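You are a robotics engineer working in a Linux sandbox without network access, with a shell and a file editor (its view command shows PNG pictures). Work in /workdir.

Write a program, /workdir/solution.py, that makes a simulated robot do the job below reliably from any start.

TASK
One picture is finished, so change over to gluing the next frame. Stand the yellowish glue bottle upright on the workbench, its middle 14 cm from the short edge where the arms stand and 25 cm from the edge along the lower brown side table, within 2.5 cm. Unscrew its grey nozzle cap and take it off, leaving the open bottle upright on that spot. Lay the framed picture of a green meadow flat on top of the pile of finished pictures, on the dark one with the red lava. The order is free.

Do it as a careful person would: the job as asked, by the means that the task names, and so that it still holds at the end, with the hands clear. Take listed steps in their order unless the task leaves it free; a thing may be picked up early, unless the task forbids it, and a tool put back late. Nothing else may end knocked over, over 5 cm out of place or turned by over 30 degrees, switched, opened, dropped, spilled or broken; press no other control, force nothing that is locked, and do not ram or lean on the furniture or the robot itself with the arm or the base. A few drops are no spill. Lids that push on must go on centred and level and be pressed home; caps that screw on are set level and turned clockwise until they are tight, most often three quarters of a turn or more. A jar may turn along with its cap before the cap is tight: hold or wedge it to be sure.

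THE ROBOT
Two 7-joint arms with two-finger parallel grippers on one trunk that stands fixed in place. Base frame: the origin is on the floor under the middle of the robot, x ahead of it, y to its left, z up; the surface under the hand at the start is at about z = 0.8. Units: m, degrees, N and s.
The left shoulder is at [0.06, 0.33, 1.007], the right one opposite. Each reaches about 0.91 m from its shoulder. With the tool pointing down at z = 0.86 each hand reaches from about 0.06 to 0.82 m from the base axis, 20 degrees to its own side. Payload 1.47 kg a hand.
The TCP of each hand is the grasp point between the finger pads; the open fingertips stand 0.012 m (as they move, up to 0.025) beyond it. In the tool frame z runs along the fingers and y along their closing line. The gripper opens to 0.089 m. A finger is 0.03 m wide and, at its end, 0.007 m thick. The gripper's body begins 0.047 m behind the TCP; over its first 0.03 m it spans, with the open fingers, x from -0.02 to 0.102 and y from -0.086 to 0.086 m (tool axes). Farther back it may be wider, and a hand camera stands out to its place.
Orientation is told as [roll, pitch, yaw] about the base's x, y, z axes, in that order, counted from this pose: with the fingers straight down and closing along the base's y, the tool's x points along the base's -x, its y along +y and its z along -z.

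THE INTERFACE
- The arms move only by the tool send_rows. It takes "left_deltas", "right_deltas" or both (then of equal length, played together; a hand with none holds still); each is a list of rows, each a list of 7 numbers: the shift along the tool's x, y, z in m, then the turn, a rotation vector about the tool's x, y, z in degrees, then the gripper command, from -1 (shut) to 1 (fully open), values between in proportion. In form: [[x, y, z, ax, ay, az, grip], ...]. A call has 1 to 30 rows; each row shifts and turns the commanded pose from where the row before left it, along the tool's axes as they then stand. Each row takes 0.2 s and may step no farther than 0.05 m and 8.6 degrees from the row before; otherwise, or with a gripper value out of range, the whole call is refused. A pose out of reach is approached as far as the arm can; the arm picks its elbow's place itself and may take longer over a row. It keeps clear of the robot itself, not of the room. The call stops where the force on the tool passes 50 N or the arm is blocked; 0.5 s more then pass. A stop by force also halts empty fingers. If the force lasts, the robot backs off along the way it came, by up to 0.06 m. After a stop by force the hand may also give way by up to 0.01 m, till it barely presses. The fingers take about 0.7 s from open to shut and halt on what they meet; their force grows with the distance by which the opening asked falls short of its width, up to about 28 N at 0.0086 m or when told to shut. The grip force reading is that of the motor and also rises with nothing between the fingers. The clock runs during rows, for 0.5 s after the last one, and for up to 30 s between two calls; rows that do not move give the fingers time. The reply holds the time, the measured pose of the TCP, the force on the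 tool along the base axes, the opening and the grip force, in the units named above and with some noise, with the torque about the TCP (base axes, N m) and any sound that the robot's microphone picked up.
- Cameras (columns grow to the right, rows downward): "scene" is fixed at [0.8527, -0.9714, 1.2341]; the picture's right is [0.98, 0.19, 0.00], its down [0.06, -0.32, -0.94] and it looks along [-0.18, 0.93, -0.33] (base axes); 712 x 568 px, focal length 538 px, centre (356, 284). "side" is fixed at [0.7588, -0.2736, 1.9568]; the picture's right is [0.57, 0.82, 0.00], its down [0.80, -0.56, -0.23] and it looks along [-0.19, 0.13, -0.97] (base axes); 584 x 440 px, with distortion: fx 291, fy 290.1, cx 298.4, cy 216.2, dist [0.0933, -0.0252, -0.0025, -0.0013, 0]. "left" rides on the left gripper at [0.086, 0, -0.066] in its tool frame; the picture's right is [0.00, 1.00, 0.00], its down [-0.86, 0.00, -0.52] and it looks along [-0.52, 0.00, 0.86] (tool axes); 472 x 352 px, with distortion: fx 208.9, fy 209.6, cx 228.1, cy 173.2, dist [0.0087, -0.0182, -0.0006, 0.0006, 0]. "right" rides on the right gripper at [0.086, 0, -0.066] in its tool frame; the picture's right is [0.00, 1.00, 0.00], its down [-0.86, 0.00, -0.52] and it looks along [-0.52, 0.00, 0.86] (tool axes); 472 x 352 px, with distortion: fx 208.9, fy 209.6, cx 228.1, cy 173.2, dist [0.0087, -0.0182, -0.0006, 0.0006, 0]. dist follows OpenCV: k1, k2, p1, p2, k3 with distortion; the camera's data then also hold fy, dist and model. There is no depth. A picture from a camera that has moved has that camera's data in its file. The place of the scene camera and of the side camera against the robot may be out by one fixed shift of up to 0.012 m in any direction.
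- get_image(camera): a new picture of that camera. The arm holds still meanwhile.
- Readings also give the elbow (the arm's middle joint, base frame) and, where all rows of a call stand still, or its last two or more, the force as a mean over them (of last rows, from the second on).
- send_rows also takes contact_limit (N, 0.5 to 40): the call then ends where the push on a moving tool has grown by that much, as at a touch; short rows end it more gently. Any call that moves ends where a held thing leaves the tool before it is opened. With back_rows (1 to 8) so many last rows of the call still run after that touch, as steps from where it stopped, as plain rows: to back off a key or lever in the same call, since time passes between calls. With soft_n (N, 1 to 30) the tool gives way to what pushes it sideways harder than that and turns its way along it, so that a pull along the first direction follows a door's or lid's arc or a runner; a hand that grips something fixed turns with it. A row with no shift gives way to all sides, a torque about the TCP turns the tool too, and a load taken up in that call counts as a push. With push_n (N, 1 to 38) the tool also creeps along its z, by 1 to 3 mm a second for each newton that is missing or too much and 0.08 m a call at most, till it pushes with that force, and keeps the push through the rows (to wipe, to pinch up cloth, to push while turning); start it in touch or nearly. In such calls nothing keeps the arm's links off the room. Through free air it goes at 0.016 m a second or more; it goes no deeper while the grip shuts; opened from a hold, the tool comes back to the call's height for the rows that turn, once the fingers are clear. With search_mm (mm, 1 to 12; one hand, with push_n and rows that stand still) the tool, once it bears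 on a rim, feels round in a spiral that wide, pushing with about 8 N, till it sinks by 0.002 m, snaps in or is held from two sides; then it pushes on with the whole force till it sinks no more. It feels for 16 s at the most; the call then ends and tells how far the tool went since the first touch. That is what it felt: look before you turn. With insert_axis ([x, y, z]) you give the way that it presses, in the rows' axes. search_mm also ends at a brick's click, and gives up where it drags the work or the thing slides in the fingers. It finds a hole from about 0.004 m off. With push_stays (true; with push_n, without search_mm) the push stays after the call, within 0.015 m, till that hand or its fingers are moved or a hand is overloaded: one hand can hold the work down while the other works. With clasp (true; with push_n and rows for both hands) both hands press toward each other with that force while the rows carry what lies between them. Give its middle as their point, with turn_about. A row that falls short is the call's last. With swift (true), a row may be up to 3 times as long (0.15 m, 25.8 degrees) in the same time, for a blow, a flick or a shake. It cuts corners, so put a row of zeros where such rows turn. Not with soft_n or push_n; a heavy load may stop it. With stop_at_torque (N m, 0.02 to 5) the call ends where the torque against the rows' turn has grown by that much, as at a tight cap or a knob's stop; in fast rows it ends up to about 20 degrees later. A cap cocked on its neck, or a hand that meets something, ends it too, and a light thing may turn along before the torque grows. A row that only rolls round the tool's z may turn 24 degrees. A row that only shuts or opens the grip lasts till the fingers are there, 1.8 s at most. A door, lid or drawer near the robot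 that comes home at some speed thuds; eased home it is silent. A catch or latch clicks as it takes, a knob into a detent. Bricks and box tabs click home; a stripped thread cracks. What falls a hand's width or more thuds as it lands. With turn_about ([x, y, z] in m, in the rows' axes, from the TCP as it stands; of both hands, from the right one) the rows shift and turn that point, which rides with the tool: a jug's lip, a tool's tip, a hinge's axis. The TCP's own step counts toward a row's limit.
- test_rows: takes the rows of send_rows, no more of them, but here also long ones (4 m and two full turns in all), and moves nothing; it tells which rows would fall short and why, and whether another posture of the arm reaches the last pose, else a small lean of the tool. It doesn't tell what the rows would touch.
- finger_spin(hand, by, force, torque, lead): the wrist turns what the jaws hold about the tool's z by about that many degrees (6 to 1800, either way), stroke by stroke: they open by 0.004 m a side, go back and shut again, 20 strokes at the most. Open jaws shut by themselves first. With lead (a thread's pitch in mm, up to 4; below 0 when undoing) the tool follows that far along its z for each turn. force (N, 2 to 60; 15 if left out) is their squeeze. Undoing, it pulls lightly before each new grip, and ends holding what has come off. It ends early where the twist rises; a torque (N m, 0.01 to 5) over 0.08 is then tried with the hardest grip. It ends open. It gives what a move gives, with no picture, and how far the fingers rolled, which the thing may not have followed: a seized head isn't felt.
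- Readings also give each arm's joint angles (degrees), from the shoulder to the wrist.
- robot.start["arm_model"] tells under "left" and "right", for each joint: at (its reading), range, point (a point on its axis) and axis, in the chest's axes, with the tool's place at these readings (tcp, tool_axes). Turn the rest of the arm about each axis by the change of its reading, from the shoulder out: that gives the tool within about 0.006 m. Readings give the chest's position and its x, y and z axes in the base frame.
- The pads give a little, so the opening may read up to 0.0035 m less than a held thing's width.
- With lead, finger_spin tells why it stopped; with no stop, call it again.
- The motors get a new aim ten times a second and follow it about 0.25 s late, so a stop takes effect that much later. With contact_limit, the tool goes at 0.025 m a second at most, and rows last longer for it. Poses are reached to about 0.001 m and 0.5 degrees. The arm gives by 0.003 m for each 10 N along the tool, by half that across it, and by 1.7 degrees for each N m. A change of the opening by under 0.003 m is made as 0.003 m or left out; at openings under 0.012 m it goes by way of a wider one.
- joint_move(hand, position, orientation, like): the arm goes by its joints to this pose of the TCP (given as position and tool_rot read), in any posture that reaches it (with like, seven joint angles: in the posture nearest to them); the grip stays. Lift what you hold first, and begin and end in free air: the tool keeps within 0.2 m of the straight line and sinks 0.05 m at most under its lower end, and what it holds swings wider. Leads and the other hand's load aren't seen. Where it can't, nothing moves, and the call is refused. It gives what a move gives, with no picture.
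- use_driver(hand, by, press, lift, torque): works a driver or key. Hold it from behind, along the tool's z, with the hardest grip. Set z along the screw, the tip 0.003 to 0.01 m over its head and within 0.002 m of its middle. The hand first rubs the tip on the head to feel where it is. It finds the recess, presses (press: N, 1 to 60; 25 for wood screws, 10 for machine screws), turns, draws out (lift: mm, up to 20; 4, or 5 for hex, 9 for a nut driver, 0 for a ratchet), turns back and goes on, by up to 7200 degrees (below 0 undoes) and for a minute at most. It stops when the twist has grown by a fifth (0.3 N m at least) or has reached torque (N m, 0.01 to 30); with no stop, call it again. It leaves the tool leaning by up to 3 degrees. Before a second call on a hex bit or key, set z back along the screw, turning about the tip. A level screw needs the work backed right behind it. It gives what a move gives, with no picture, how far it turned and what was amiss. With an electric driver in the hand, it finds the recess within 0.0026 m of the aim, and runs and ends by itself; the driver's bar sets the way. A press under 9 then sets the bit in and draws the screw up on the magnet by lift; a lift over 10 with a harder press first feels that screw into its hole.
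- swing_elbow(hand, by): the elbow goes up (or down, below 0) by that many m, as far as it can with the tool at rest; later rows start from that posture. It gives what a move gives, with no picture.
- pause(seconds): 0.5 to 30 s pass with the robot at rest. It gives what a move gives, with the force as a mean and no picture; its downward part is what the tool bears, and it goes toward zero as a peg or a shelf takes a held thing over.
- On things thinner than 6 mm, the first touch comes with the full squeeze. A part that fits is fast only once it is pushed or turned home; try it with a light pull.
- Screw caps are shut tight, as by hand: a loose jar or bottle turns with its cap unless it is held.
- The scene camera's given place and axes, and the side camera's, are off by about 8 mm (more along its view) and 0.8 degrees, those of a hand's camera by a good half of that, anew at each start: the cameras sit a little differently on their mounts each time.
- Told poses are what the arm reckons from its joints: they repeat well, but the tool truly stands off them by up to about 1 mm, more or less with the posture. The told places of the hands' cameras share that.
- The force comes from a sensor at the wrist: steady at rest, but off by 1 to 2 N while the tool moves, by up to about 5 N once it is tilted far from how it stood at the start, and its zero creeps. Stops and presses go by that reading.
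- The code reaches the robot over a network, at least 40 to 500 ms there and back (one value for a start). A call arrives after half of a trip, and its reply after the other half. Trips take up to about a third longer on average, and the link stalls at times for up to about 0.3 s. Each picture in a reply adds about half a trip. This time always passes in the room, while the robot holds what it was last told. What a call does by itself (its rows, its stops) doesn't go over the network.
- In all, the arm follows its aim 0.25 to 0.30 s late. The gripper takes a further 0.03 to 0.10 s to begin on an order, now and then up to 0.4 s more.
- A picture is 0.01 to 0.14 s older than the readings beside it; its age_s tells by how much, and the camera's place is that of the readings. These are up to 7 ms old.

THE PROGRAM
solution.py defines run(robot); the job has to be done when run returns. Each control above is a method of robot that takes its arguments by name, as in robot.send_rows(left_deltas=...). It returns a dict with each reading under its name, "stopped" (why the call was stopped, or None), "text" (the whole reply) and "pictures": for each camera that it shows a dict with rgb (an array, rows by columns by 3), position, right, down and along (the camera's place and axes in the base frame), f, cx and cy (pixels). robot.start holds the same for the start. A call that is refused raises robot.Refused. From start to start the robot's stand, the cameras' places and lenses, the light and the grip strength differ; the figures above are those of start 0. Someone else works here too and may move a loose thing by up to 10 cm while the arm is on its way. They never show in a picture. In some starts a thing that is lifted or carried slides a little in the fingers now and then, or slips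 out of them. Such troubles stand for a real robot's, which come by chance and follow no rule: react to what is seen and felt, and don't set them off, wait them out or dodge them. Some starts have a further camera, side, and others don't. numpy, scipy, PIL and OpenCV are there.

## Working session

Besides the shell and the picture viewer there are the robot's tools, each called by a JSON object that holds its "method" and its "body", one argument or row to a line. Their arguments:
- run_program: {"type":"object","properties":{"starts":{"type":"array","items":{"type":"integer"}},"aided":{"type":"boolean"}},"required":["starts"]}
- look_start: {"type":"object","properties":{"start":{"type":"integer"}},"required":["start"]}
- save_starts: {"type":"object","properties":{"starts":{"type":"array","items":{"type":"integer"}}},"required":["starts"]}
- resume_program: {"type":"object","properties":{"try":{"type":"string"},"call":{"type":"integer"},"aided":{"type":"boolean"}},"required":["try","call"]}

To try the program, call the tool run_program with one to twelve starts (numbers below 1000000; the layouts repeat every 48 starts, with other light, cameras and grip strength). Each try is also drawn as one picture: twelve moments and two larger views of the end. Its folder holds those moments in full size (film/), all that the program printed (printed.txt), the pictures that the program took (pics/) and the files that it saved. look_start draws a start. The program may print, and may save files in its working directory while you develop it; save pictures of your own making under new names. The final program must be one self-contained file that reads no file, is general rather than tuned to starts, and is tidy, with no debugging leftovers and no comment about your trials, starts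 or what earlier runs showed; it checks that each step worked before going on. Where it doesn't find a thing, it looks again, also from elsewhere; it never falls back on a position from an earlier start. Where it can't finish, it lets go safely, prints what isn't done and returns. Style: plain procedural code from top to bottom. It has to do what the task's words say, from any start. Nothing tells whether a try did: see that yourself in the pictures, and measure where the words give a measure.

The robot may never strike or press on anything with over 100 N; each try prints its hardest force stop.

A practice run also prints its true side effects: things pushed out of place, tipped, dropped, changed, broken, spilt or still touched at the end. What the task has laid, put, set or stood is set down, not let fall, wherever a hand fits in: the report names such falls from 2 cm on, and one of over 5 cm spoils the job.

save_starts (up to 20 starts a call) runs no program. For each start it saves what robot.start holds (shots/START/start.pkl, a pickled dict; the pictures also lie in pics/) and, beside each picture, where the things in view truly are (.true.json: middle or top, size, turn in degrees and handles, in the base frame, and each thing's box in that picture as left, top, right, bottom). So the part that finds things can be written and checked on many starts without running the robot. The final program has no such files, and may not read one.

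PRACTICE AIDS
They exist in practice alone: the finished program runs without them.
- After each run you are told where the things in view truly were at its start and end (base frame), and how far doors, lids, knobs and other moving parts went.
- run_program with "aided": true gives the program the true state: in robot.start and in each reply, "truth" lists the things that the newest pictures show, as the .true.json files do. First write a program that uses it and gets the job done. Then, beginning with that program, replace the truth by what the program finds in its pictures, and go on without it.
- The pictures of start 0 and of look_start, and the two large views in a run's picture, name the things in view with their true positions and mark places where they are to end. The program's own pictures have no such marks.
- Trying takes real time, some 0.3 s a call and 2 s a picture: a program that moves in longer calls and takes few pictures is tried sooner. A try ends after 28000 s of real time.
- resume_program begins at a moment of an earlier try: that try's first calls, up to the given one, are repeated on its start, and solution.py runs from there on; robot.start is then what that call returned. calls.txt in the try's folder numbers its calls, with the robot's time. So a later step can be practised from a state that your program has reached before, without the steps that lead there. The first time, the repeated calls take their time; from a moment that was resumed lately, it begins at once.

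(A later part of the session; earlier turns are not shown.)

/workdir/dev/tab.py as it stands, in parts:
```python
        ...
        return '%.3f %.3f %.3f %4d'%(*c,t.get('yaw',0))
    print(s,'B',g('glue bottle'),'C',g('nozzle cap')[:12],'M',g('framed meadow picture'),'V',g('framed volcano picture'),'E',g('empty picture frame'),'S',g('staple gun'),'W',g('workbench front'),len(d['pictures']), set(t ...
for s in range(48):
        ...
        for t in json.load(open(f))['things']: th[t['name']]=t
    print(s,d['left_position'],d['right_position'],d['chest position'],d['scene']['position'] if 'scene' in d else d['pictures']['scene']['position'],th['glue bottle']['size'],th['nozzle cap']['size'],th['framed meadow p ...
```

View /workdir/dev/m1.png

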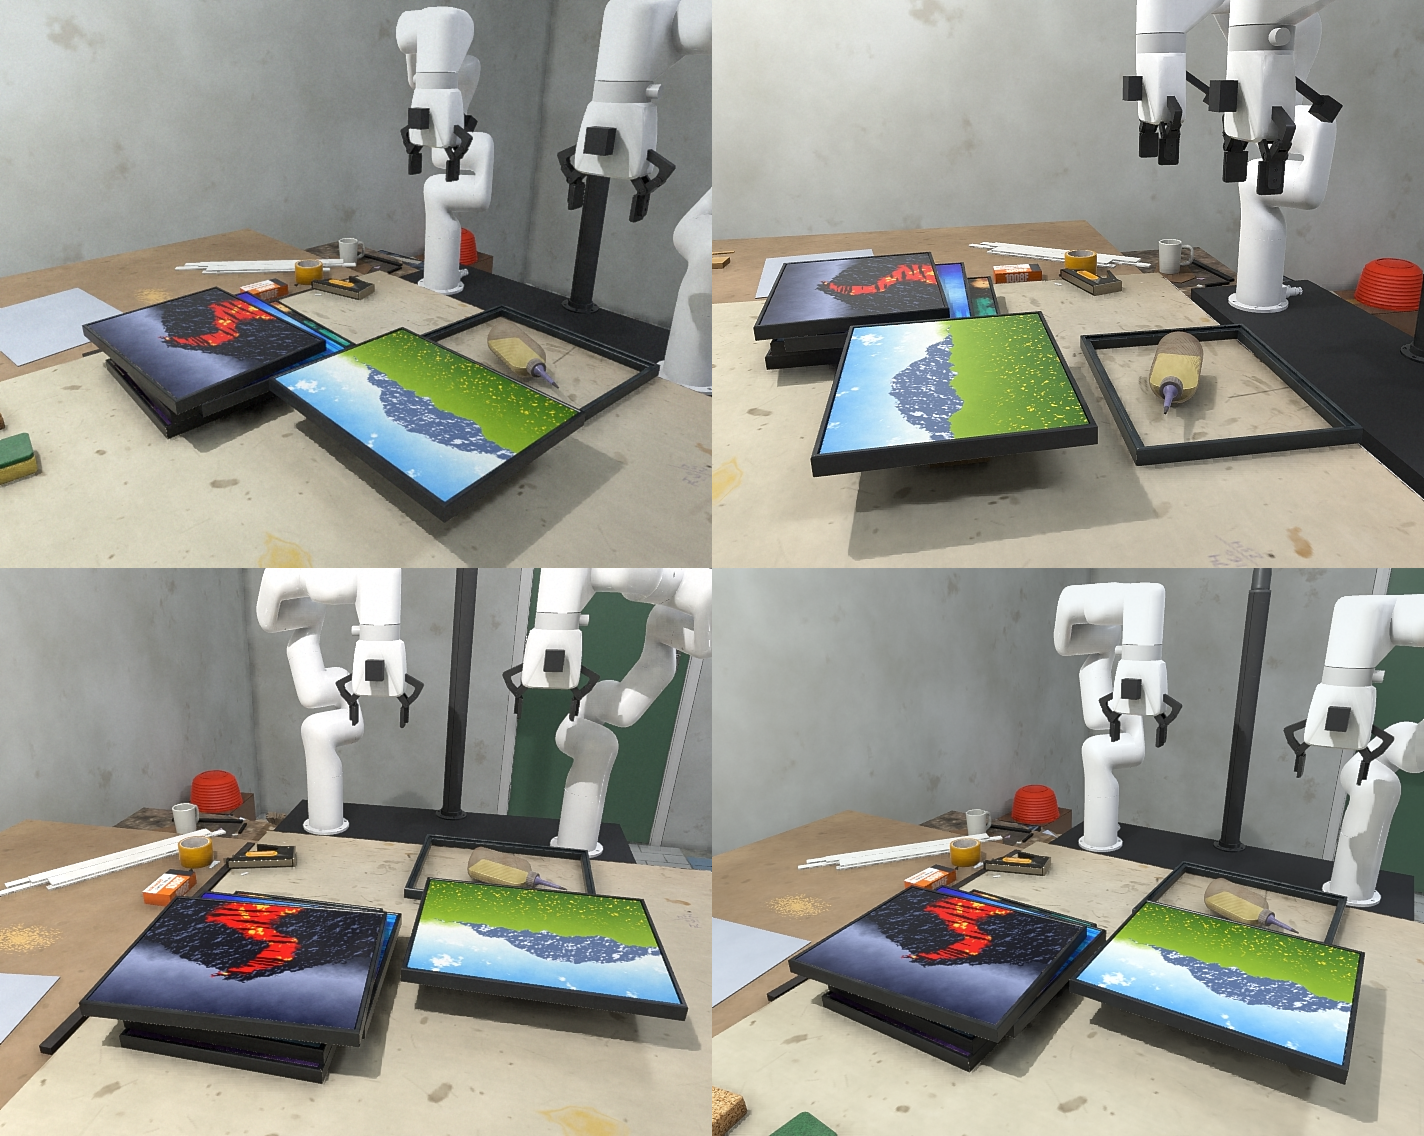

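View /workdir/dev/m2.png

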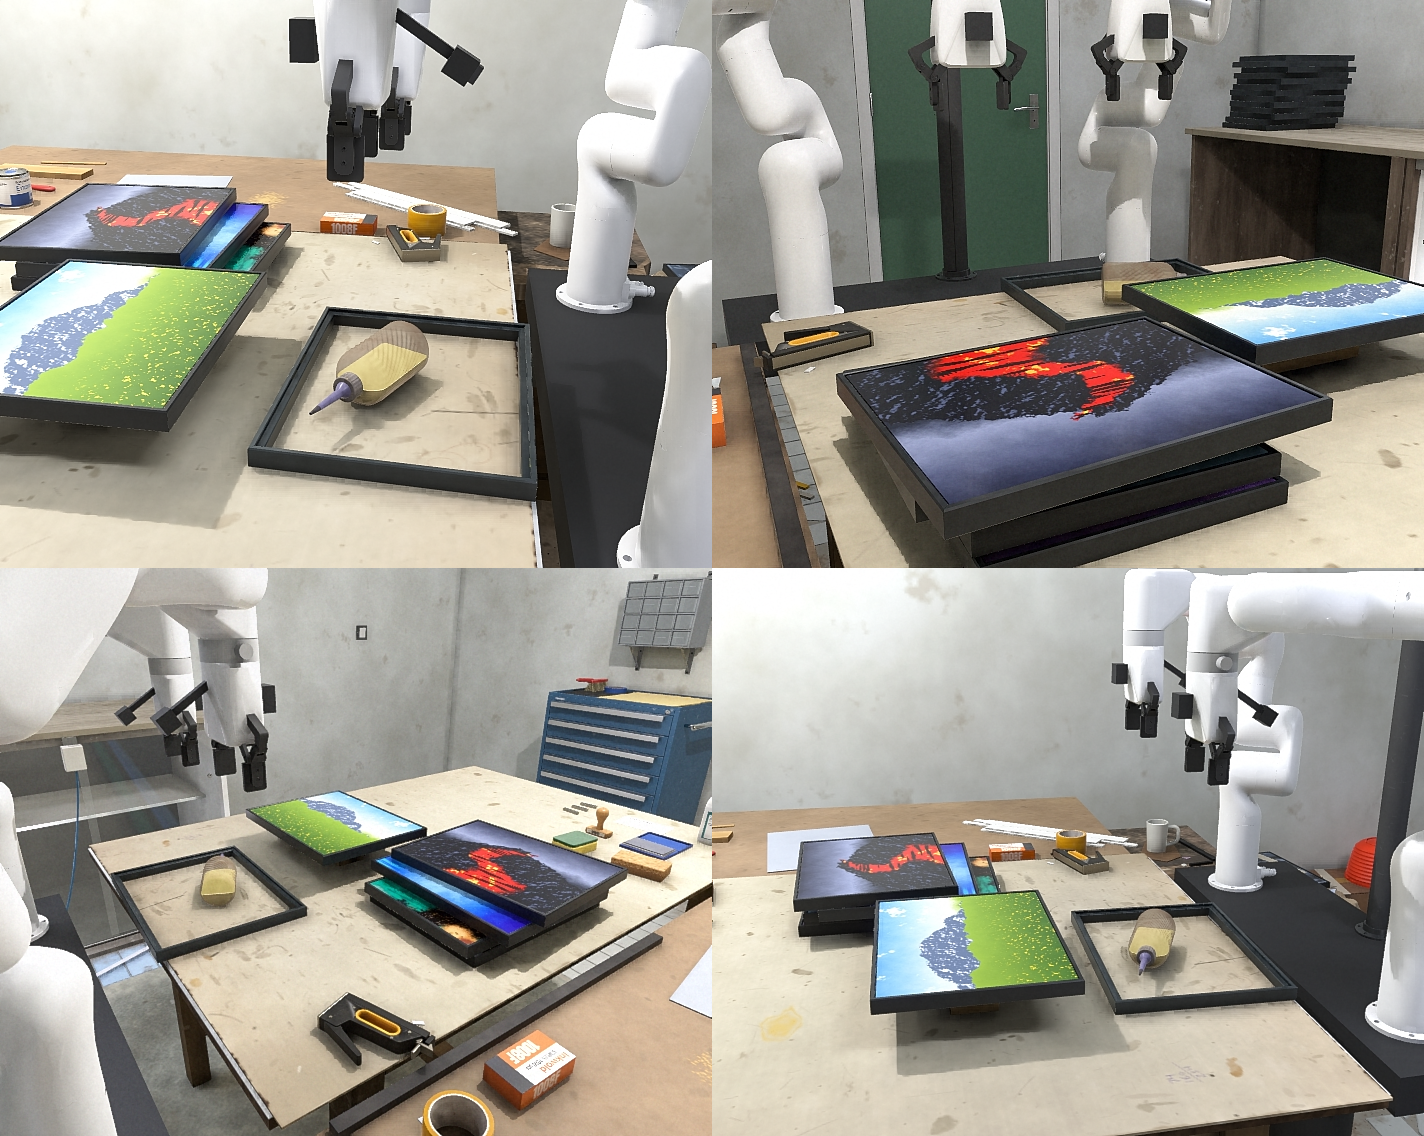

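View /workdir/dev/m3.png

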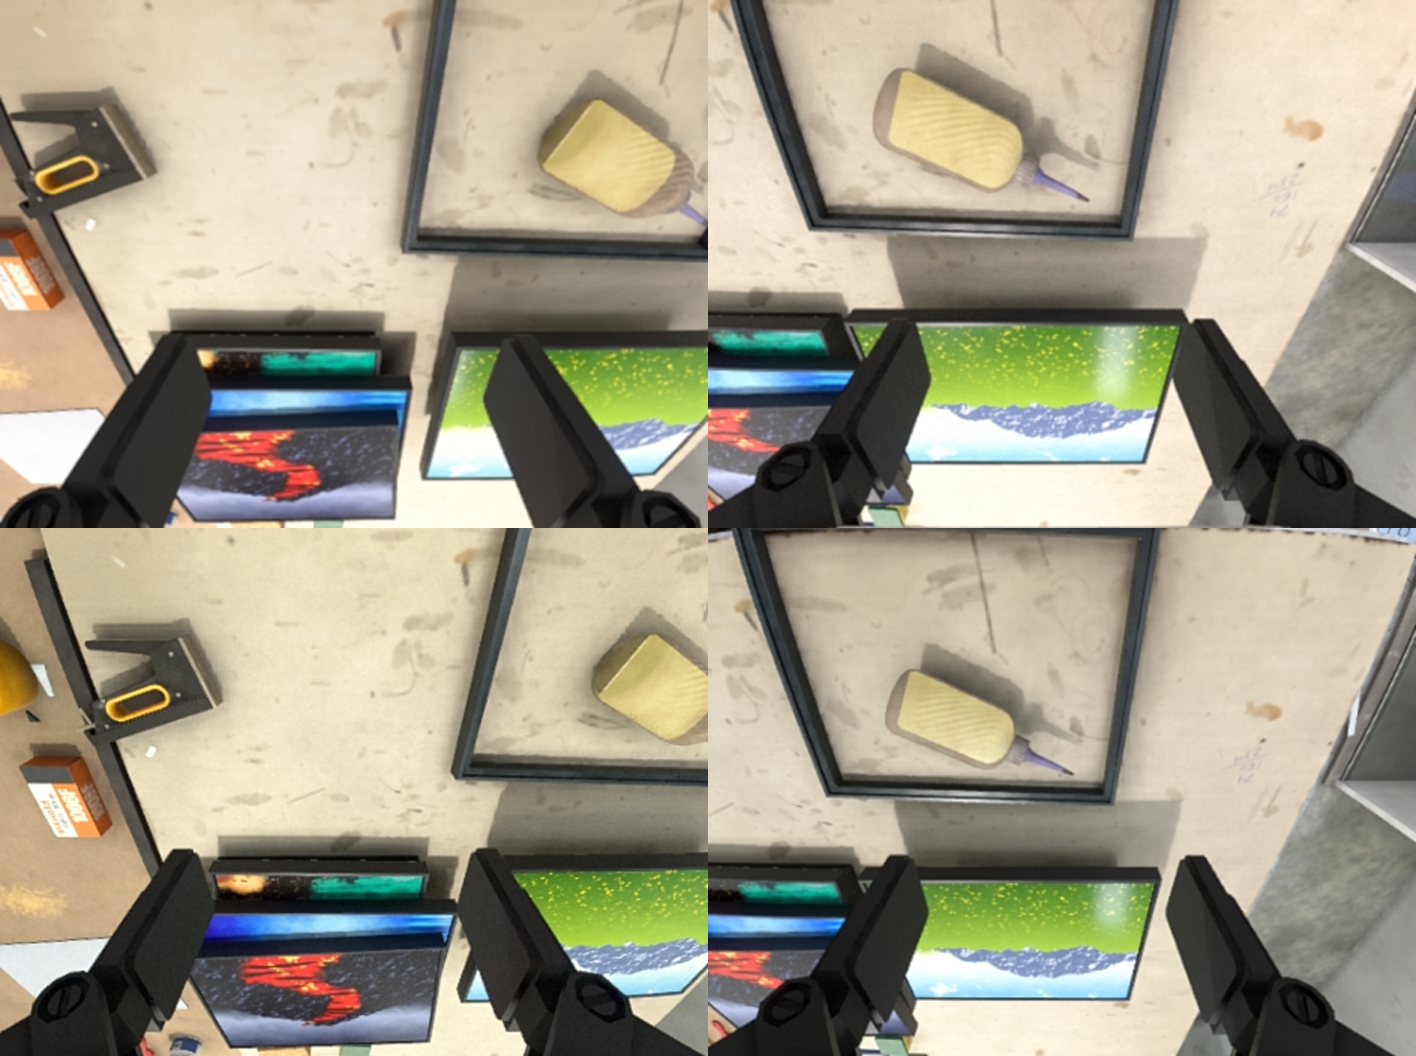

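```bash
cd /workdir; cat > dev/common.py <<'E'
import pickle,json,glob,numpy as np,cv2
def load(s): return pickle.load(open(f'/workdir/shots/{s}/start.pkl','rb'))
def truth(s):
    th={}
    for f in glob.glob(f'/workdir/shots/{s}/pics/*.true.json'):
        for t in json.load(open(f))['things']: th[t['name']]=t
    return th
def proj(c,P):
    P=np.atleast_2d(P)-c['position']
    x=P@c['right']/(P@c['along']); y=P@c['down']/(P@c['along'])
    if 'dist' in c:
        k1,k2,p1,p2,k3=c['dist']; r2=x*x+y*y; g=1+k1*r2+k2*r2*r2+k3*r2**3
        x,y=x*g+2*p1*x*y+p2*(r2+2*x*x), y*g+p1*(r2+2*y*y)+2*p2*x*y
    return np.stack([c['f']*x+c['cx'],c.get('fy',c['f'])*y+c['cy']],-1)
E
cat > dev/g.py <<'E'
import sys; sys.path.insert(0,'dev')
from common import *
def view(s,hand,plane):
    d=load(s); c=d['pictures']['scene']; p=np.array(d[hand+'_position'])
    u=np.arange(-0.15,0.15,0.0005); v=np.arange(0.33,-0.04,-0.0005)
    U,V=np.meshgrid(u,v)
    P=np.zeros(U.shape+(3,))+p; P[...,2]+=V; P[...,plane]+=U
    q=proj(c,P.reshape(-1,3)).reshape(U.shape+(2,)).astype(np.float32)
    im=cv2.remap(c['rgb'][...,::-1].copy(),q[...,0],q[...,1],cv2.INTER_CUBIC)
    im=(255*(im/255.)**0.7).astype(np.uint8)
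    for k in range(-14,15,2):
        x=int((k*0.01+0.15)/0.0005); cv2.line(im,(x,0),(x,im.shape[0]),(0,0,255) if k==0 else (255,150,0),1); cv2.putText(im,str(k),(x,12),0,0.4,(0,0,255))
    for k in range(-2,33,2):
        y=int((0.33-k*0.01)/0.0005); cv2.line(im,(0,y),(im.shape[1],y),(0,0,255) if k==0 else (255,150,0),1); cv2.putText(im,str(k),(0,y),0,0.4,(0,0,255))
    return im
cv2.imwrite('dev/g.png',np.vstack([np.hstack([view(13,'left',0),view(14,'left',0)]),np.hstack([view(30,'left',1),view(33,'right',1)])]))
E
python3 dev/g.py
```

```text
(no output)
```

View /workdir/dev/g.png

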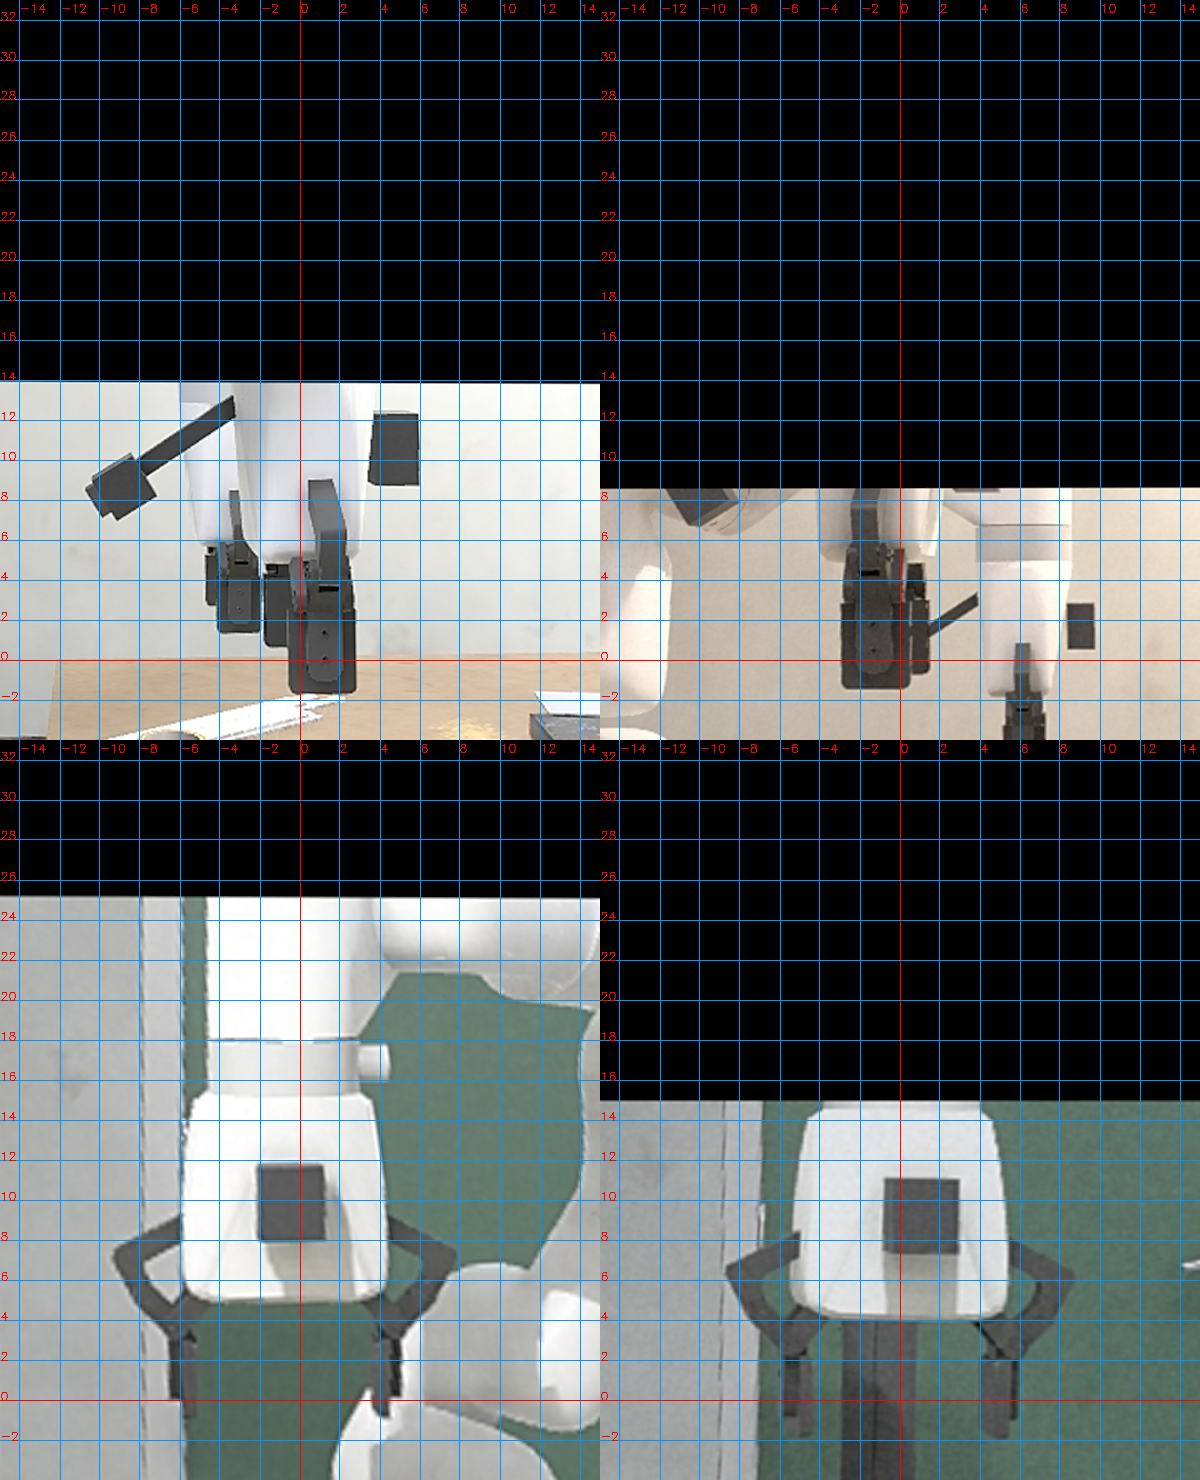

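```bash
cd /workdir; cat > dev/kin.py <<'E'
import numpy as np
from scipy.spatial.transform import Rotation as Rot
from scipy.optimize import least_squares
import sys; sys.path.insert(0,'/workdir/dev')
from common import load
D=load(0); M=D['arm_model']; CH=np.array([0,0,1.007])
R0=np.diag([-1.,1,-1])
def rod(a,t):
    K=np.array([[0,-a[2],a[1]],[a[2],0,-a[0]],[-a[1],a[0],0]])
    return np.eye(3)+np.sin(t)*K+(1-np.cos(t))*K@K
def fk(h,q):
    m=M[h]; R=np.eye(3); t=np.zeros(3); pts=[]
    for i in range(7):
        a=np.array(m['axis'][i]); a=a/np.linalg.norm(a); p=np.array(m['point'][i])
        pts.append(R@p+t+CH)
        Q=rod(a,np.radians(q[i]-m['at'][i]))
        t=t+R@(p-Q@p); R=R@Q
    return R@np.array(m['tcp'])+t+CH, R@np.array(m['tool_axes']).T, np.array(pts)
def ik(h,p,R,q0,w=1e-5):
    lo,hi=np.array(M[h]['range']).T
    def f(q):
        a,B,_=fk(h,q)
        return np.r_[a-p,0.2*Rot.from_matrix(B@R.T).as_rotvec(),w*(q-q0)]
    s=least_squares(f,np.clip(q0,lo+3,hi-3),bounds=(lo+2,hi-2))
    return s.x,np.linalg.norm(s.fun[:6])
def iks(h,p,R,n=12,seed=0):
    rng=np.random.default_rng(seed); out=[]
    for k in range(n):
        q0=np.array(M[h]['at'],float)
        if k: q0+=rng.normal(size=7)*[30,20,30,20,90,50,0]; q0[6]=rng.uniform(-170,170)
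        q,e=ik(h,np.array(p),R,q0)
        out.append((e,q))
    return out
def tool(heading,pitch,xdir):
    """z along heading, pitched down; x nearest to xdir"""
    h,p=np.radians([heading,pitch]); z=np.array([np.cos(h)*np.cos(p),np.sin(h)*np.cos(p),-np.sin(p)])
    if xdir=='L': x=np.array([-np.sin(h),np.cos(h),0])
    elif xdir=='R': x=-np.array([-np.sin(h),np.cos(h),0])
    elif xdir=='U': x=np.array([np.cos(h)*np.sin(p),np.sin(h)*np.sin(p),np.cos(p)])
    elif xdir=='D': x=-np.array([np.cos(h)*np.sin(p),np.sin(h)*np.sin(p),np.cos(p)])
    return np.stack([x,np.cross(z,x),z],1)
np.set_printoptions(precision=3,suppress=True,linewidth=200)
def show(h,p,R,n=8):
    for e,q in iks(h,p,R,n):
        pts=fk(h,q)[2]; print('  %.4f'%e,q.round(0),'elbow',pts[3],'wrist',pts[5])
if __name__=='__main__':
    for s in (3,7):
        d=load(s)
        for h in('left','right'): print(fk(h,d[h+'_joint angles'])[0],d[h+'_position'])
    for hd in (0,20):
      for pt in (0,20):
        print('meadow right',hd,pt); show('right',[0.665,0.19,0.877],tool(hd,pt,'R'),5)
    for hd in (4,24):
      for pt in (0,20):
        print('volc right',hd,pt); show('right',[0.79,-0.21,0.899],tool(hd,pt,'R'),5)
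E
python3 dev/kin.py
```

```text
[0.338 0.198 1.116] [0.3378, 0.1983, 1.1163]
[ 0.364 -0.144  1.147] [0.3639, -0.1444, 1.1473]
[0.377 0.27  1.126] [0.3767, 0.2694, 1.126]
[ 0.384 -0.073  1.135] [0.3845, -0.0732, 1.1347]
meadow right 0 0
  0.0000 [  66.   64.  -24.   69. -101.   51. -128.] elbow [ 0.193 -0.078  1.092] wrist [0.418 0.143 0.937]
  0.0000 [  89.  116. -101.   73.   34.   19.  173.] elbow [ 0.116 -0.062  0.89 ] wrist [0.418 0.115 0.868]
  0.0000 [  40.   63.   21.   72. -130.   72. -137.] elbow [ 0.265 -0.134  1.096] wrist [0.418 0.134 0.929]
  0.0000 [  58.   62.   -9.   70. -111.   59. -130.] elbow [ 0.216 -0.094  1.1  ] wrist [0.418 0.141 0.935]
  0.0000 [  69.   65.  -28.   69.  -98.   49. -128.] elbow [ 0.187 -0.073  1.088] wrist [0.418 0.143 0.937]
meadow right 0 20
  0.0000 [  61.   57.  -20.   70.  -81.   37. -150.] elbow [ 0.208 -0.1    1.125] wrist [0.446 0.124 0.997]
  0.0000 [ 86.  80. -69.  76.  -3.  14. 173.] elbow [ 0.127 -0.042  1.038] wrist [0.43  0.115 0.953]
  0.0000 [  34.   58.   27.   71. -113.   59. -153.] elbow [ 0.274 -0.157  1.12 ] wrist [0.445 0.122 0.994]
  0.0000 [ 88.  84. -72.  76.  10.  14. 164.] elbow [ 0.121 -0.039  1.02 ] wrist [0.426 0.117 0.941]
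  0.0000 [ 89.  90. -78.  75.  29.  17. 152.] elbow [ 0.116 -0.038  0.994] wrist [0.421 0.123 0.928]
meadow right 20 0
  0.0000 [  53.   54.   -9.   82. -142.   49. -109.] elbow [ 0.226 -0.121  1.138] wrist [0.442 0.082 0.949]
  0.0000 [ 51.  81.   4.  54.  39. -55.  60.] elbow [ 0.246 -0.097  1.001] wrist [0.42  0.141 0.811]
  0.0000 [  39.   54.   11.   84. -149.   55. -118.] elbow [ 0.261 -0.155  1.139] wrist [0.445 0.072 0.944]
  0.0000 [ 56.  81.  -7.  56.  45. -52.  67.] elbow [ 0.233 -0.088  1.002] wrist [0.423 0.134 0.807]
  0.0000 [ 47.  82.  14.  53.  34. -57.  55.] elbow [ 0.255 -0.105  0.997] wrist [0.418 0.147 0.815]
meadow right 20 20
  0.0000 [  44.   50.   -2.   76. -123.   26. -135.] elbow [ 0.247 -0.151  1.154] wrist [0.483 0.067 1.012]
  0.0000 [ 79.  72. -51.  84.  29. -17. 120.] elbow [ 0.153 -0.053  1.064] wrist [0.439 0.067 0.9  ]
  0.0000 [  35.   51.   13.   78. -127.   31. -140.] elbow [ 0.266 -0.173  1.153] wrist [0.483 0.061 1.007]
  0.0000 [ 76.  71. -42.  79.  51. -18.  93.] elbow [ 0.163 -0.057  1.066] wrist [0.424 0.098 0.89 ]
  0.0000 [ 59.  66.  -9.  66.  68. -32.  48.] elbow [ 0.216 -0.087  1.077] wrist [0.412 0.152 0.908]
volc right 4 0
  0.0000 [  21.   40.  -11.  104. -169.   52.  -90.] elbow [ 0.276 -0.258  1.199] wrist [ 0.544 -0.227  0.975]
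  0.0000 [ 13.  61.  -1.  94.  10. -66.  87.] elbow [ 0.335 -0.265  1.102] wrist [ 0.544 -0.223  0.823]
  0.0000 [  15.   39.   -5.  104. -170.   53.  -93.] elbow [ 0.279 -0.274  1.201] wrist [ 0.544 -0.231  0.975]
  0.0000 [  45.   48.  -38.  103. -165.   48.  -72.] elbow [ 0.256 -0.181  1.174] wrist [ 0.542 -0.204  0.972]
  0.0000 [  48.   50.  -43.  102. -164.   47.  -69.] elbow [ 0.252 -0.167  1.166] wrist [ 0.542 -0.2    0.97 ]
volc right 4 20
  0.0000 [  -6.   38.   18.   94. -159.   23. -118.] elbow [ 0.281 -0.337  1.206] wrist [ 0.584 -0.26   1.046]
  0.0000 [ 21.  47. -12. 105.   9. -40.  95.] elbow [ 0.296 -0.249  1.17 ] wrist [ 0.533 -0.234  0.912]
  0.0000 [  18.   38.  -10.   92. -168.   19.  -94.] elbow [ 0.272 -0.271  1.208] wrist [ 0.585 -0.23   1.055]
  0.0000 [ 13.  46.   0. 104.  13. -41.  83.] elbow [ 0.302 -0.274  1.171] wrist [ 0.532 -0.218  0.913]
  0.0000 [ 10.  46.   5. 104.  15. -41.  78.] elbow [ 0.304 -0.283  1.171] wrist [ 0.532 -0.212  0.914]
volc right 24 0
  0.0000 [  64.   85.  -74.  105. -173.   66.  -18.] elbow [ 0.235 -0.089  1.017] wrist [ 0.535 -0.244  0.922]
  0.0000 [-14.  65.  21.  92. -31. -59.  86.] elbow [ 0.343 -0.379  1.087] wrist [ 0.562 -0.305  0.823]
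  0.0000 [  64.   85.  -74.  105. -173.   66.  -18.] elbow [ 0.235 -0.089  1.017] wrist [ 0.535 -0.244  0.922]
  0.0000 [-25.  70.  38.  94. -35. -54.  71.] elbow [ 0.336 -0.424  1.066] wrist [ 0.554 -0.288  0.827]
  0.0000 [ 23.  42. -22. 104. 161.  60. -65.] elbow [ 0.282 -0.256  1.191] wrist [ 0.551 -0.281  0.968]
volc right 24 20
  0.0000 [ -44.   70.   66.   86. -161.    9. -173.] elbow [ 0.296 -0.493  1.086] wrist [ 0.612 -0.372  0.992]
  0.0000 [-12.  49.  16. 101. -32. -37.  96.] elbow [ 0.313 -0.369  1.159] wrist [ 0.557 -0.321  0.912]
  0.0000 [ -41.   64.   61.   85. -173.    7. -153.] elbow [ 0.298 -0.474  1.112] wrist [ 0.616 -0.362  1.015]
  0.0000 [-24.  53.  35. 103. -22. -33.  74.] elbow [ 0.31  -0.408  1.148] wrist [ 0.547 -0.295  0.915]
  0.0000 [ 37.  42. -36.  97. 142.  37. -40.] elbow [ 0.261 -0.218  1.195] wrist [ 0.57  -0.244  1.029]
```

```bash
cd /workdir; cat > dev/lib0.py <<'E'
import numpy as np, cv2, pickle, time
from scipy.spatial.transform import Rotation as Rot
np.set_printoptions(precision=4,suppress=True,linewidth=200)
DOWN=np.diag([-1.,1,-1])
S={}
def note(r):
    S['last']=r
    return r
def pose(hand):
    r=S['last']
    return np.array(r[hand+'_position']), Rot.from_euler('xyz',r[hand+'_tool_rot'],degrees=True).as_matrix()@DOWN
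def tool(heading,pitch,xdir):
    h,p=np.radians([heading,pitch]); z=np.array([np.cos(h)*np.cos(p),np.sin(h)*np.cos(p),-np.sin(p)])
    l=np.array([-np.sin(h),np.cos(h),0]); u=np.cross(z,l)
    x={'L':l,'R':-l,'U':u,'D':-u}[xdir]
    return np.stack([x,np.cross(z,x),z],1)
def rpy(R): return Rot.from_matrix(R@DOWN.T).as_euler('xyz',degrees=True).tolist()
def rows_to(p0,R0,p1,R1,grip,step=0.03,turn=6):
    w=Rot.from_matrix(R0.T@R1).as_rotvec(degrees=True); d=np.array(p1)-p0
    n=int(max(1,np.ceil(np.linalg.norm(d)/step),np.ceil(np.linalg.norm(w)/turn)))
    rows=[];R=R0; Q=Rot.from_rotvec(w/n,degrees=True).as_matrix()
    for i in range(n):
        rows.append([*(R.T@d/n),*(w/n),grip]); R=R@Q
    return [[float(v) for v in r] for r in rows]
def say(tag,hand):
    r=S['last']
    print(tag,'t=%.1f'%r['clock'],r[hand+'_position'],r[hand+'_tool_rot'],'F',r[hand+'_force'],'M',r[hand+'_moment'],'open',r[hand+'_opening'],r[hand+'_grasp_force'],'q',r[hand+'_joint angles'],'STOP' if r['stopped'] else '',r['stopped'] or '')
def gv(width): return float(np.clip(2*width/0.089-1,-1,1))
def move(hand,p,R=None,width=None,step=0.03,turn=6,tag='move',**kw):
    p0,R0=pose(hand)
    if R is None: R=R0
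    if p is None: p=p0
    if width is not None: S[hand]=gv(width)
    rows=rows_to(p0,R0,p,R,S.get(hand,1.0),step,turn)
    for i in range(0,len(rows),30):
        r=note(S['robot'].send_rows(**{hand+'_deltas':rows[i:i+30]},**kw))
        if r['stopped']: break
    say(tag,hand); return r
def grip(hand,width,n=1):
    S[hand]=gv(width)
    r=note(S['robot'].send_rows(**{hand+'_deltas':[[0,0,0,0,0,0,S[hand]]]*n})); say('grip',hand); return r
def jmove(hand,p,R,like=None):
    kw={'like':[float(v) for v in like]} if like is not None else {}
    r=note(S['robot'].joint_move(hand=hand,position=[float(v) for v in p],orientation=rpy(R),**kw)); say('jmove',hand); return r
def snap(cam,name):
    r=S['robot'].get_image(camera=cam)
    pickle.dump(r,open(name+'.pkl','wb'))
    return r
def tru(name,r=None):
    for t in (r or S['last']).get('truth',[]):
        if t['name']==name: return t
def begin(robot):
    S['robot']=robot; note(robot.start)
E
cat dev/lib0.py > solution.py; cat >> solution.py <<'E'
def run(robot):
    begin(robot)
    print(robot.start.keys())
    m=np.array(tru('framed meadow picture')['centre'])
    r=move('left',[0.25,0.45,1.15])
    print(r.keys(), r['text'], r['pictures'].keys())
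    h='right'
    R=tool(10,15,'R')
    g=m+[-0.1395+0.02,0,0]
    pre=g-0.06*R[:,2]+[0,0,0.0]
    r=jmove(h,pre+[0,0,0.15],R,[50,55,-10,75,-110,40,-135])
    print(r['text'])
    grip(h,0.05)
    r=snap('right','a'); print(r.keys(), r['text']); snap('scene','b')
    move(h,pre)
    snap('right','c'); snap('scene','d')
    r=move(h,g,contact_limit=4); print(r['text'])
    snap('right','e'); snap('scene','f')
    grip(h,0)
    snap('right','g'); snap('scene','h')
    move(h,g+[0,0,0.03],step=0.01)
    move(h,g+[0,0,0.06],tool(10,0,'R'),step=0.01,turn=3)
    note(robot.pause(seconds=1)); say('pause',h)
    r=snap('right','i'); r=snap('scene','j'); print(tru('framed meadow picture',r))
    move(h,g+[0,0,0.09],tool(10,-8,'R'),step=0.01,turn=3)
    note(robot.pause(seconds=5)); say('pause',h)
    r=snap('right','k'); r=snap('scene','l'); print(tru('framed meadow picture',r))
E
```

```text
(no output)
```

{"method": "run_program", "body": {
  "starts": [11],
  "aided": true
}}

```text
start 11: the program ran to its end; ended at 26 s after 23 calls; force stops 0; side effects: picture meadow is still touched; picture: runs/004_start11/film.png
truly, at the start (base frame, m): glue bottle middle [0.425, 0.146, 0.834], turned -26.0 degrees; workbench front top [0.44, -0.03, 0.8], turned -90.0 degrees; framed meadow picture middle [0.73, 0.19, 0.877], turned -90.0 degrees; framed volcano picture middle [0.878, -0.202, 0.877], turned -86.0 degrees; nozzle cap middle [0.465, 0.229, 0.834], turned -26.0 degrees; empty picture frame middle [0.388, 0.144, 0.811], turned -92.0 degrees; staple gun middle [0.426, -0.366, 0.811], turned -73.0 degrees; staple gun lever middle [0.382, -0.368, 0.811], turned to -0.0 degrees (shut 0.0, open 26.0); staple magazine middle [0.462, -0.386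, 0.811], slid to 0.0003 (shut 0.0, open 0.09); board offcut middle [0.493, -0.383, 0.801], turned -90.0 degrees
truly, at the end (base frame, m): glue bottle middle [0.425, 0.146, 0.834], turned -26.0 degrees; workbench front top [0.44, -0.03, 0.8], turned -90.0 degrees; framed meadow picture middle [0.73, 0.19, 0.986], turned -90.0 degrees; framed volcano picture middle [0.878, -0.202, 0.877], turned -86.0 degrees; duct tape middle [0.73, 0.19, 0.859], turned -90.0 degrees; pine test block middle [0.73, 0.19, 0.817], turned -90.0 degrees; nozzle cap middle [0.465, 0.229, 0.834], turned -26.0 degrees; empty picture frame middle [0.388, 0.144, 0.811], turned -92.0 degrees
truly, parts that move: staple gun lever turns from 0 (shut) to 26 (open) degrees: -0 at the start, -0 to -0 on the way, -0 at the end; staple magazine slides from 0 (shut) to 90 (open) mm: 0.3 at the start, 0.3 to 0.3 on the way, 0.3 at the end
, -7.0, 99.2, -99.7, 42.5, -149.1]  
dict_keys(['stopped', 'text', 'taken', 'truth', 'pictures']) taken
move t=8.8 [0.5537, 0.1793, 0.8924] [-75.1, -0.2, 100.0] F [-1.6, -0.7, 1.0] M [-0.01, 0.11, 0.04] open 0.0501 0.1 q [62.0, 37.1, -7.1, 99.9, -112.1, 46.9, -128.6]  
move t=12.2 [0.6105, 0.1898, 0.877] [-75.0, -0.2, 99.9] F [-1.9, -0.4, 0.8] M [-0.02, 0.08, -0.01] open 0.0501 0.0 q [57.4, 46.0, -7.8, 87.5, -112.6, 42.1, -130.8]  
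clock: 12.2
left_position: [0.2495, 0.45, 1.1495]
left_tool_rot: [0.0, 0.0, 0.0]
left_force: [0.0, -0.4, 0.1]
left_moment: [0.06, -0.02, 0.0]
left_opening: 0.0888
left_grasp_force: 0.1
left_joint angles: [49.4, -65.9, -28.6, 119.7, -30.1, 119.6, -159.2]
left_elbow: [-0.083, 0.5349, 1.169]
right_position: [0.6105, 0.1898, 0.877]
right_tool_rot: [-75.0, -0.2, 99.9]
right_force: [-1.9, -0.4, 0.8]
right_moment: [-0.02, 0.08, -0.01]
right_opening: 0.0501
right_grasp_force: 0.0
right_joint angles: [57.4, 46.0, -7.8, 87.5, -112.6, 42.1, -130.8]
right_elbow: [0.1989, -0.1261, 1.1729]
right joints allow a turn about the tool's z of: [350.0, -40.0]
chest position: [0.0003, -0.0001, 1.007]
chest axes: [[1.0, 0.0, 0.0], [0.0, 1.0, 0.0], [0.0, 0.0, 1.0]]
grip t=13.6 [0.613, 0.1902, 0.8835] [-77.0, -0.4, 99.8] F [-0.7, -0.6, 5.0] M [0.14, -0.76, 0.01] open 0.0289 26.0 q [58.0, 46.1, -8.3, 87.4, -114.1, 43.5, -129.1]  
move t=15.2 [0.6096, 0.1901, 0.9019] [-76.1, 0.0, 100.1] F [0.2, 0.1, 2.9] M [0.01, -0.54, 0.19] open 0.0244 26.9 q [57.8, 43.3, -8.0, 88.6, -112.3, 42.1, -132.2]  
move t=17.0 [0.6098, 0.1896, 0.935] [-88.7, -0.1, 99.9] F [-2.2, -0.9, -2.4] M [-0.04, 0.6, 0.05] open 0.0216 27.1 q [62.2, 43.5, -11.0, 90.9, -120.9, 53.4, -123.0]  
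pause t=18.6 [0.6098, 0.1896, 0.9352] [-88.9, 0.2, 99.9] F [-2.0, -0.9, -2.3] M [-0.05, 0.61, 0.05] open 0.0216 27.8 q [62.3, 43.5, -11.1, 90.9, -121.1, 53.6, -123.1]  
{'name': 'framed meadow picture', 'centre': [0.731, 0.189, 0.936], 'size': [0.356, 0.279, 0.022], 'yaw': -90.0, 'tilt': 0, 'foot_top_z': [0.924, 0.949]}
move t=20.4 [0.6105, 0.1908, 0.9677] [-97.9, -0.2, 100.0] F [-2.1, -1.1, -2.4] M [-0.07, 0.64, 0.09] open 0.0216 27.3 q [64.8, 43.9, -13.2, 91.4, -125.2, 61.3, -119.0]  
pause t=26.1 [0.6105, 0.1907, 0.9675] [-97.8, -0.2, 100.0] F [-2.0, -1.1, -2.3] M [-0.06, 0.66, 0.09] open 0.0216 27.4 q [64.8, 43.9, -13.2, 91.4, -125.2, 61.3, -119.0]  
{'name': 'framed meadow picture', 'centre': [0.73, 0.19, 0.986], 'size': [0.356, 0.279, 0.022], 'yaw': -90.0, 'tilt': 9, 'foot_top_z': [0.948, 1.025]}
```

```bash
cd /workdir; ls -R runs/004_start11 | head -80; head -c 5000 runs/004_start11/printed.txt; cat runs/004_start11/calls.txt | cut -c1-200; grep -h -o '{"name": "duct[^}]*}' -r shots runs | head -3
```

```text
runs/004_start11:
a.pkl
b.pkl
c.pkl
calls.txt
d.pkl
e.pkl
f.pkl
film
film.png
g.pkl
h.pkl
i.pkl
j.pkl
k.pkl
l.pkl
pics
printed.txt
solution.py

runs/004_start11/film:
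00_0s.png
01_5s.png
02_7s.png
03_7s.png
04_9s.png
05_12s.png
06_14s.png
07_19s.png
08_26s.png
09_26s.png
10_26s.png
11_26s.png

runs/004_start11/pics:
000_left.json
000_left.png
000_right.json
000_right.png
000_scene.json
000_scene.png
000_side.json
000_side.png
005_right.json
005_right.png
006_scene.json
006_scene.png
008_right.json
008_right.png
009_scene.json
009_scene.png
011_right.json
011_right.png
012_scene.json
012_scene.png
014_right.json
014_right.png
015_scene.json
015_scene.png
019_right.json
019_right.png
020_scene.json
020_scene.png
024_right.json
024_right.png
025_scene.json
025_scene.png
dict_keys(['stopped', 'text', 'clock', 'left_position', 'left_tool_rot', 'left_force', 'left_moment', 'left_opening', 'left_grasp_force', 'left_joint angles', 'left_elbow', 'right_position', 'right_tool_rot', 'right_force', 'right_moment', 'right_opening', 'right_grasp_force', 'right_joint angles', 'right_elbow', 'chest position', 'chest axes', 'truth', 'pictures', 'arm_model'])
move t=2.6 [0.2495, 0.4503, 1.1496] [-0.1, -0.1, 0.0] F [0.1, -0.2, -0.1] M [0.01, 0.02, -0.01] open 0.0888 0.2 q [49.4, -66.0, -28.6, 119.7, -30.1, 119.6, -159.2]  
dict_keys(['stopped', 'text', 'clock', 'left_position', 'left_tool_rot', 'left_force', 'left_moment', 'left_opening', 'left_grasp_force', 'left_joint angles', 'left_elbow', 'right_position', 'right_tool_rot', 'right_force', 'right_moment', 'right_opening', 'right_grasp_force', 'right_joint angles', 'right_elbow', "left joints allow a turn about the tool's z of", 'chest position', 'chest axes', 'truth', 'pictures']) clock: 2.6
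left_position: [0.2495, 0.4503, 1.1496]
left_tool_rot: [-0.1, -0.1, 0.0]
left_force: [0.1, -0.2, -0.1]
left_moment: [0.01, 0.02, -0.01]
left_opening: 0.0888
left_grasp_force: 0.2
left_joint angles: [49.4, -66.0, -28.6, 119.7, -30.1, 119.6, -159.2]
left_elbow: [-0.0832, 0.5352, 1.1679]
right_position: [0.384, -0.0743, 1.1053]
right_tool_rot: [0.0, 0.0, -0.1]
right_force: [-0.3, -0.1, 0.2]
right_moment: [0.01, -0.04, 0.0]
right_opening: 0.0888
right_grasp_force: 0.1
right_joint angles: [38.3, -12.3, -0.1, 107.2, 0.0, 85.1, -141.7]
right_elbow: [0.051, -0.337, 1.304]
left joints allow a turn about the tool's z of: [70.0, -360.0]
chest position: [0.0003, -0.0001, 1.007]
chest axes: [[1.0, 0.0001, 0.0], [-0.0001, 1.0, 0.0], [0.0, 0.0, 1.0]] dict_keys([])
jmove t=5.4 [0.5533, 0.1808, 1.0416] [-75.0, -0.1, 99.9] F [-1.7, -0.7, 0.7] M [0.0, 0.08, 0.04] open 0.0888 0.1 q [61.2, 22.8, -7.0, 99.0, -99.6, 42.6, -149.2]  
clock: 5.4
left_position: [0.2494, 0.4501, 1.1495]
left_tool_rot: [0.0, 0.0, 0.0]
left_force: [-0.2, -0.4, 0.0]
left_moment: [0.07, -0.04, 0.0]
left_opening: 0.0888
left_grasp_force: 0.1
left_joint angles: [49.4, -65.9, -28.6, 119.7, -30.1, 119.6, -159.2]
left_elbow: [-0.083, 0.5349, 1.169]
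right_position: [0.5533, 0.1808, 1.0416]
right_tool_rot: [-75.0, -0.1, 99.9]
right_force: [-1.7, -0.7, 0.7]
right_moment: [0.0, 0.08, 0.04]
right_opening: 0.0888
right_grasp_force: 0.1
right_joint angles: [61.2, 22.8, -7.0, 99.0, -99.6, 42.6, -149.2]
right_elbow: [0.1442, -0.191, 1.257]
chest position: [0.0003, -0.0001, 1.007]
chest axes: [[1.0, 0.0, 0.0], [0.0, 1.0, 0.0], [0.0, 0.0, 1.0]]
grip t=6.7 [0.553, 0.1796, 1.0421] [-75.0, -0.2, 100.0] F [-1.7, -0.6, 0.9] M [-0.01, 0.09, 0.03] open 0.0501 0.0 q [61.1, 22.6, -7.0, 99.2, -99.7, 42.5, -149.1]  
dict_keys(['stopped', 'text', 'taken', 'truth', 'pictures']) taken
move t=8.8 [0.5537, 0.1793, 0.8924] [-75.1, -0.2, 100.0] F [-1.6, -0.7, 1.0] M [-0.01, 0.11, 0.04] open 0.0501 0.1 q [62.0, 37.1, -7.1, 99.9, -112.1, 46.9, -128.6]  
move t=12.2 [0.6105, 0.1898, 0.877] [-75.0, -0.2, 99.9] F [-1.9, -0.4, 0.8] M [-0.02, 0.08, -0.01] open 0.0501 0.0 q [57.4, 46.0, -7.8, 87.5, -112.6, 42.1, -130.8]  
clock: 12.2
left_position: [0.2495, 0.45, 1.1495]
left_tool_rot: [0.0, 0.0, 0.0]
left_force: [0.0, -0.4, 0.1]
left_moment: [0.06, -0.02, 0.0]
left_opening: 0.0888
left_grasp_force: 0.1
left_joint angles: [49.4, -65.9, -28.6, 119.7, -30.1, 119.6, -159.2]
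left_elbow: [-0.083, 0.5349, 1.169]
right_position: [0.6105, 0.1898, 0.877]
right_tool_rot: [-75.0, -0.2, 99.9]
right_force: [-1.9, -0.4, 0.8]
right_moment: [-0.02, 0.08, -0.01]
right_opening: 0.0501
right_grasp_force: 0.0
right_joint angles: [57.4, 46.0, -7.8, 87.5, -112.6, 42.1, -130.8]
right_elbow: [0.1989, -0.1261, 1.1729]
right joints allow a turn about the tool's z of: [350.0, -40.0]
chest position: [0.0003, -0.0001, 1.007]
chest axes: [[1.0, 0.0, 0.0], [0.0, 1.0, 0.0], [0.0, 0.0, 1.0]]
grip t=13.6 [0.613, 0.1902, 0.8835] [-77.0, -0.4, 99.8] F [-0.7, -0.6, 5.0] M [0.14, -0.76, 0.01] open 0.0289 26.0 q [58.0, 46.1, -8.3, 87.4, -114.1, 43.5, -129.1]  
move t=15.2 [0.6096, 0.1901, 0.9019] [-76.1, 0.0, 100.1] F [0.2, 0.1, 2.9] M [0.01, -0.54, 0.19] open 0.0244 26.9 q [57.8, 43.3, -8.0, 88.6, -112.3, 42.1, -132.2]  
move t=17.0 [0.6098, 0.1896, 0.935] [-88.7, -0.1, 99.9] F [-2.2, -0.9, -2.4] M [-0.04, 0.6, 0.05] open 0.0216 27.1 q [62.2, 43.5, -11.0, 90.9, -120.9, 53.4, -123.0]  
pause t=18.6 [0.6098, 0.1896, 0.9352] [-88.9, 0.2, 99.9] F [-2.0, -0.9, -2.3] M [-0.05, 0.61, 0.05] open 0.0216 27.8 q [62.3, 43.5, -11.1, 90.9, -121.1, 53.6, -123.1]  
{'name': 'framed meadow picture', 'centre': [0.731, 0.189, 0.936], 'size': [0.356, 0.279, 0.022], 'yaw': -90.0, 'tilt': 0, 'foot_top_z': [0.924, 0.949]}
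move t=20.4 [0.6105, 0.1908, 0.9677] [-97.9, -0.2, 100.0] F [-2.1, -1.1, -2.4] M [-0.07, 0.64, 0.09] open 0.0216 27.3 q [64.8, 43.9, -13.2, 91.4, -125.2, 61.3, -119.0]  
pause t=26.1 [0.6105, 0.1907, 0.9675] [-97.8, -0.2, 100.0] F [-2.0, -1.1, -2.3] M [-0.06, 0.66, 0.09] open 0.1 2.6 s send_rows
2 5.4 s joint_move
3 6.7 s send_rows
4 6.8 s get_image
5 6.9 s get_image
6 8.8 s send_rows
7 8.9 s get_image
8 9.1 s get_image
9 12.2 s send_rows
10 12.3 s get_image
11 12.5 s get_image
12 13.6 s send_rows
13 13.7 s get_image
14 13.9 s get_image
15 15.2 s send_rows
16 17.0 s send_rows
17 18.6 s pause
18 18.7 s get_image
19 18.9 s get_image
20 20.4 s send_rows
21 26.1 s pause
22 26.1 s get_image
23 26.3 s get_image
```

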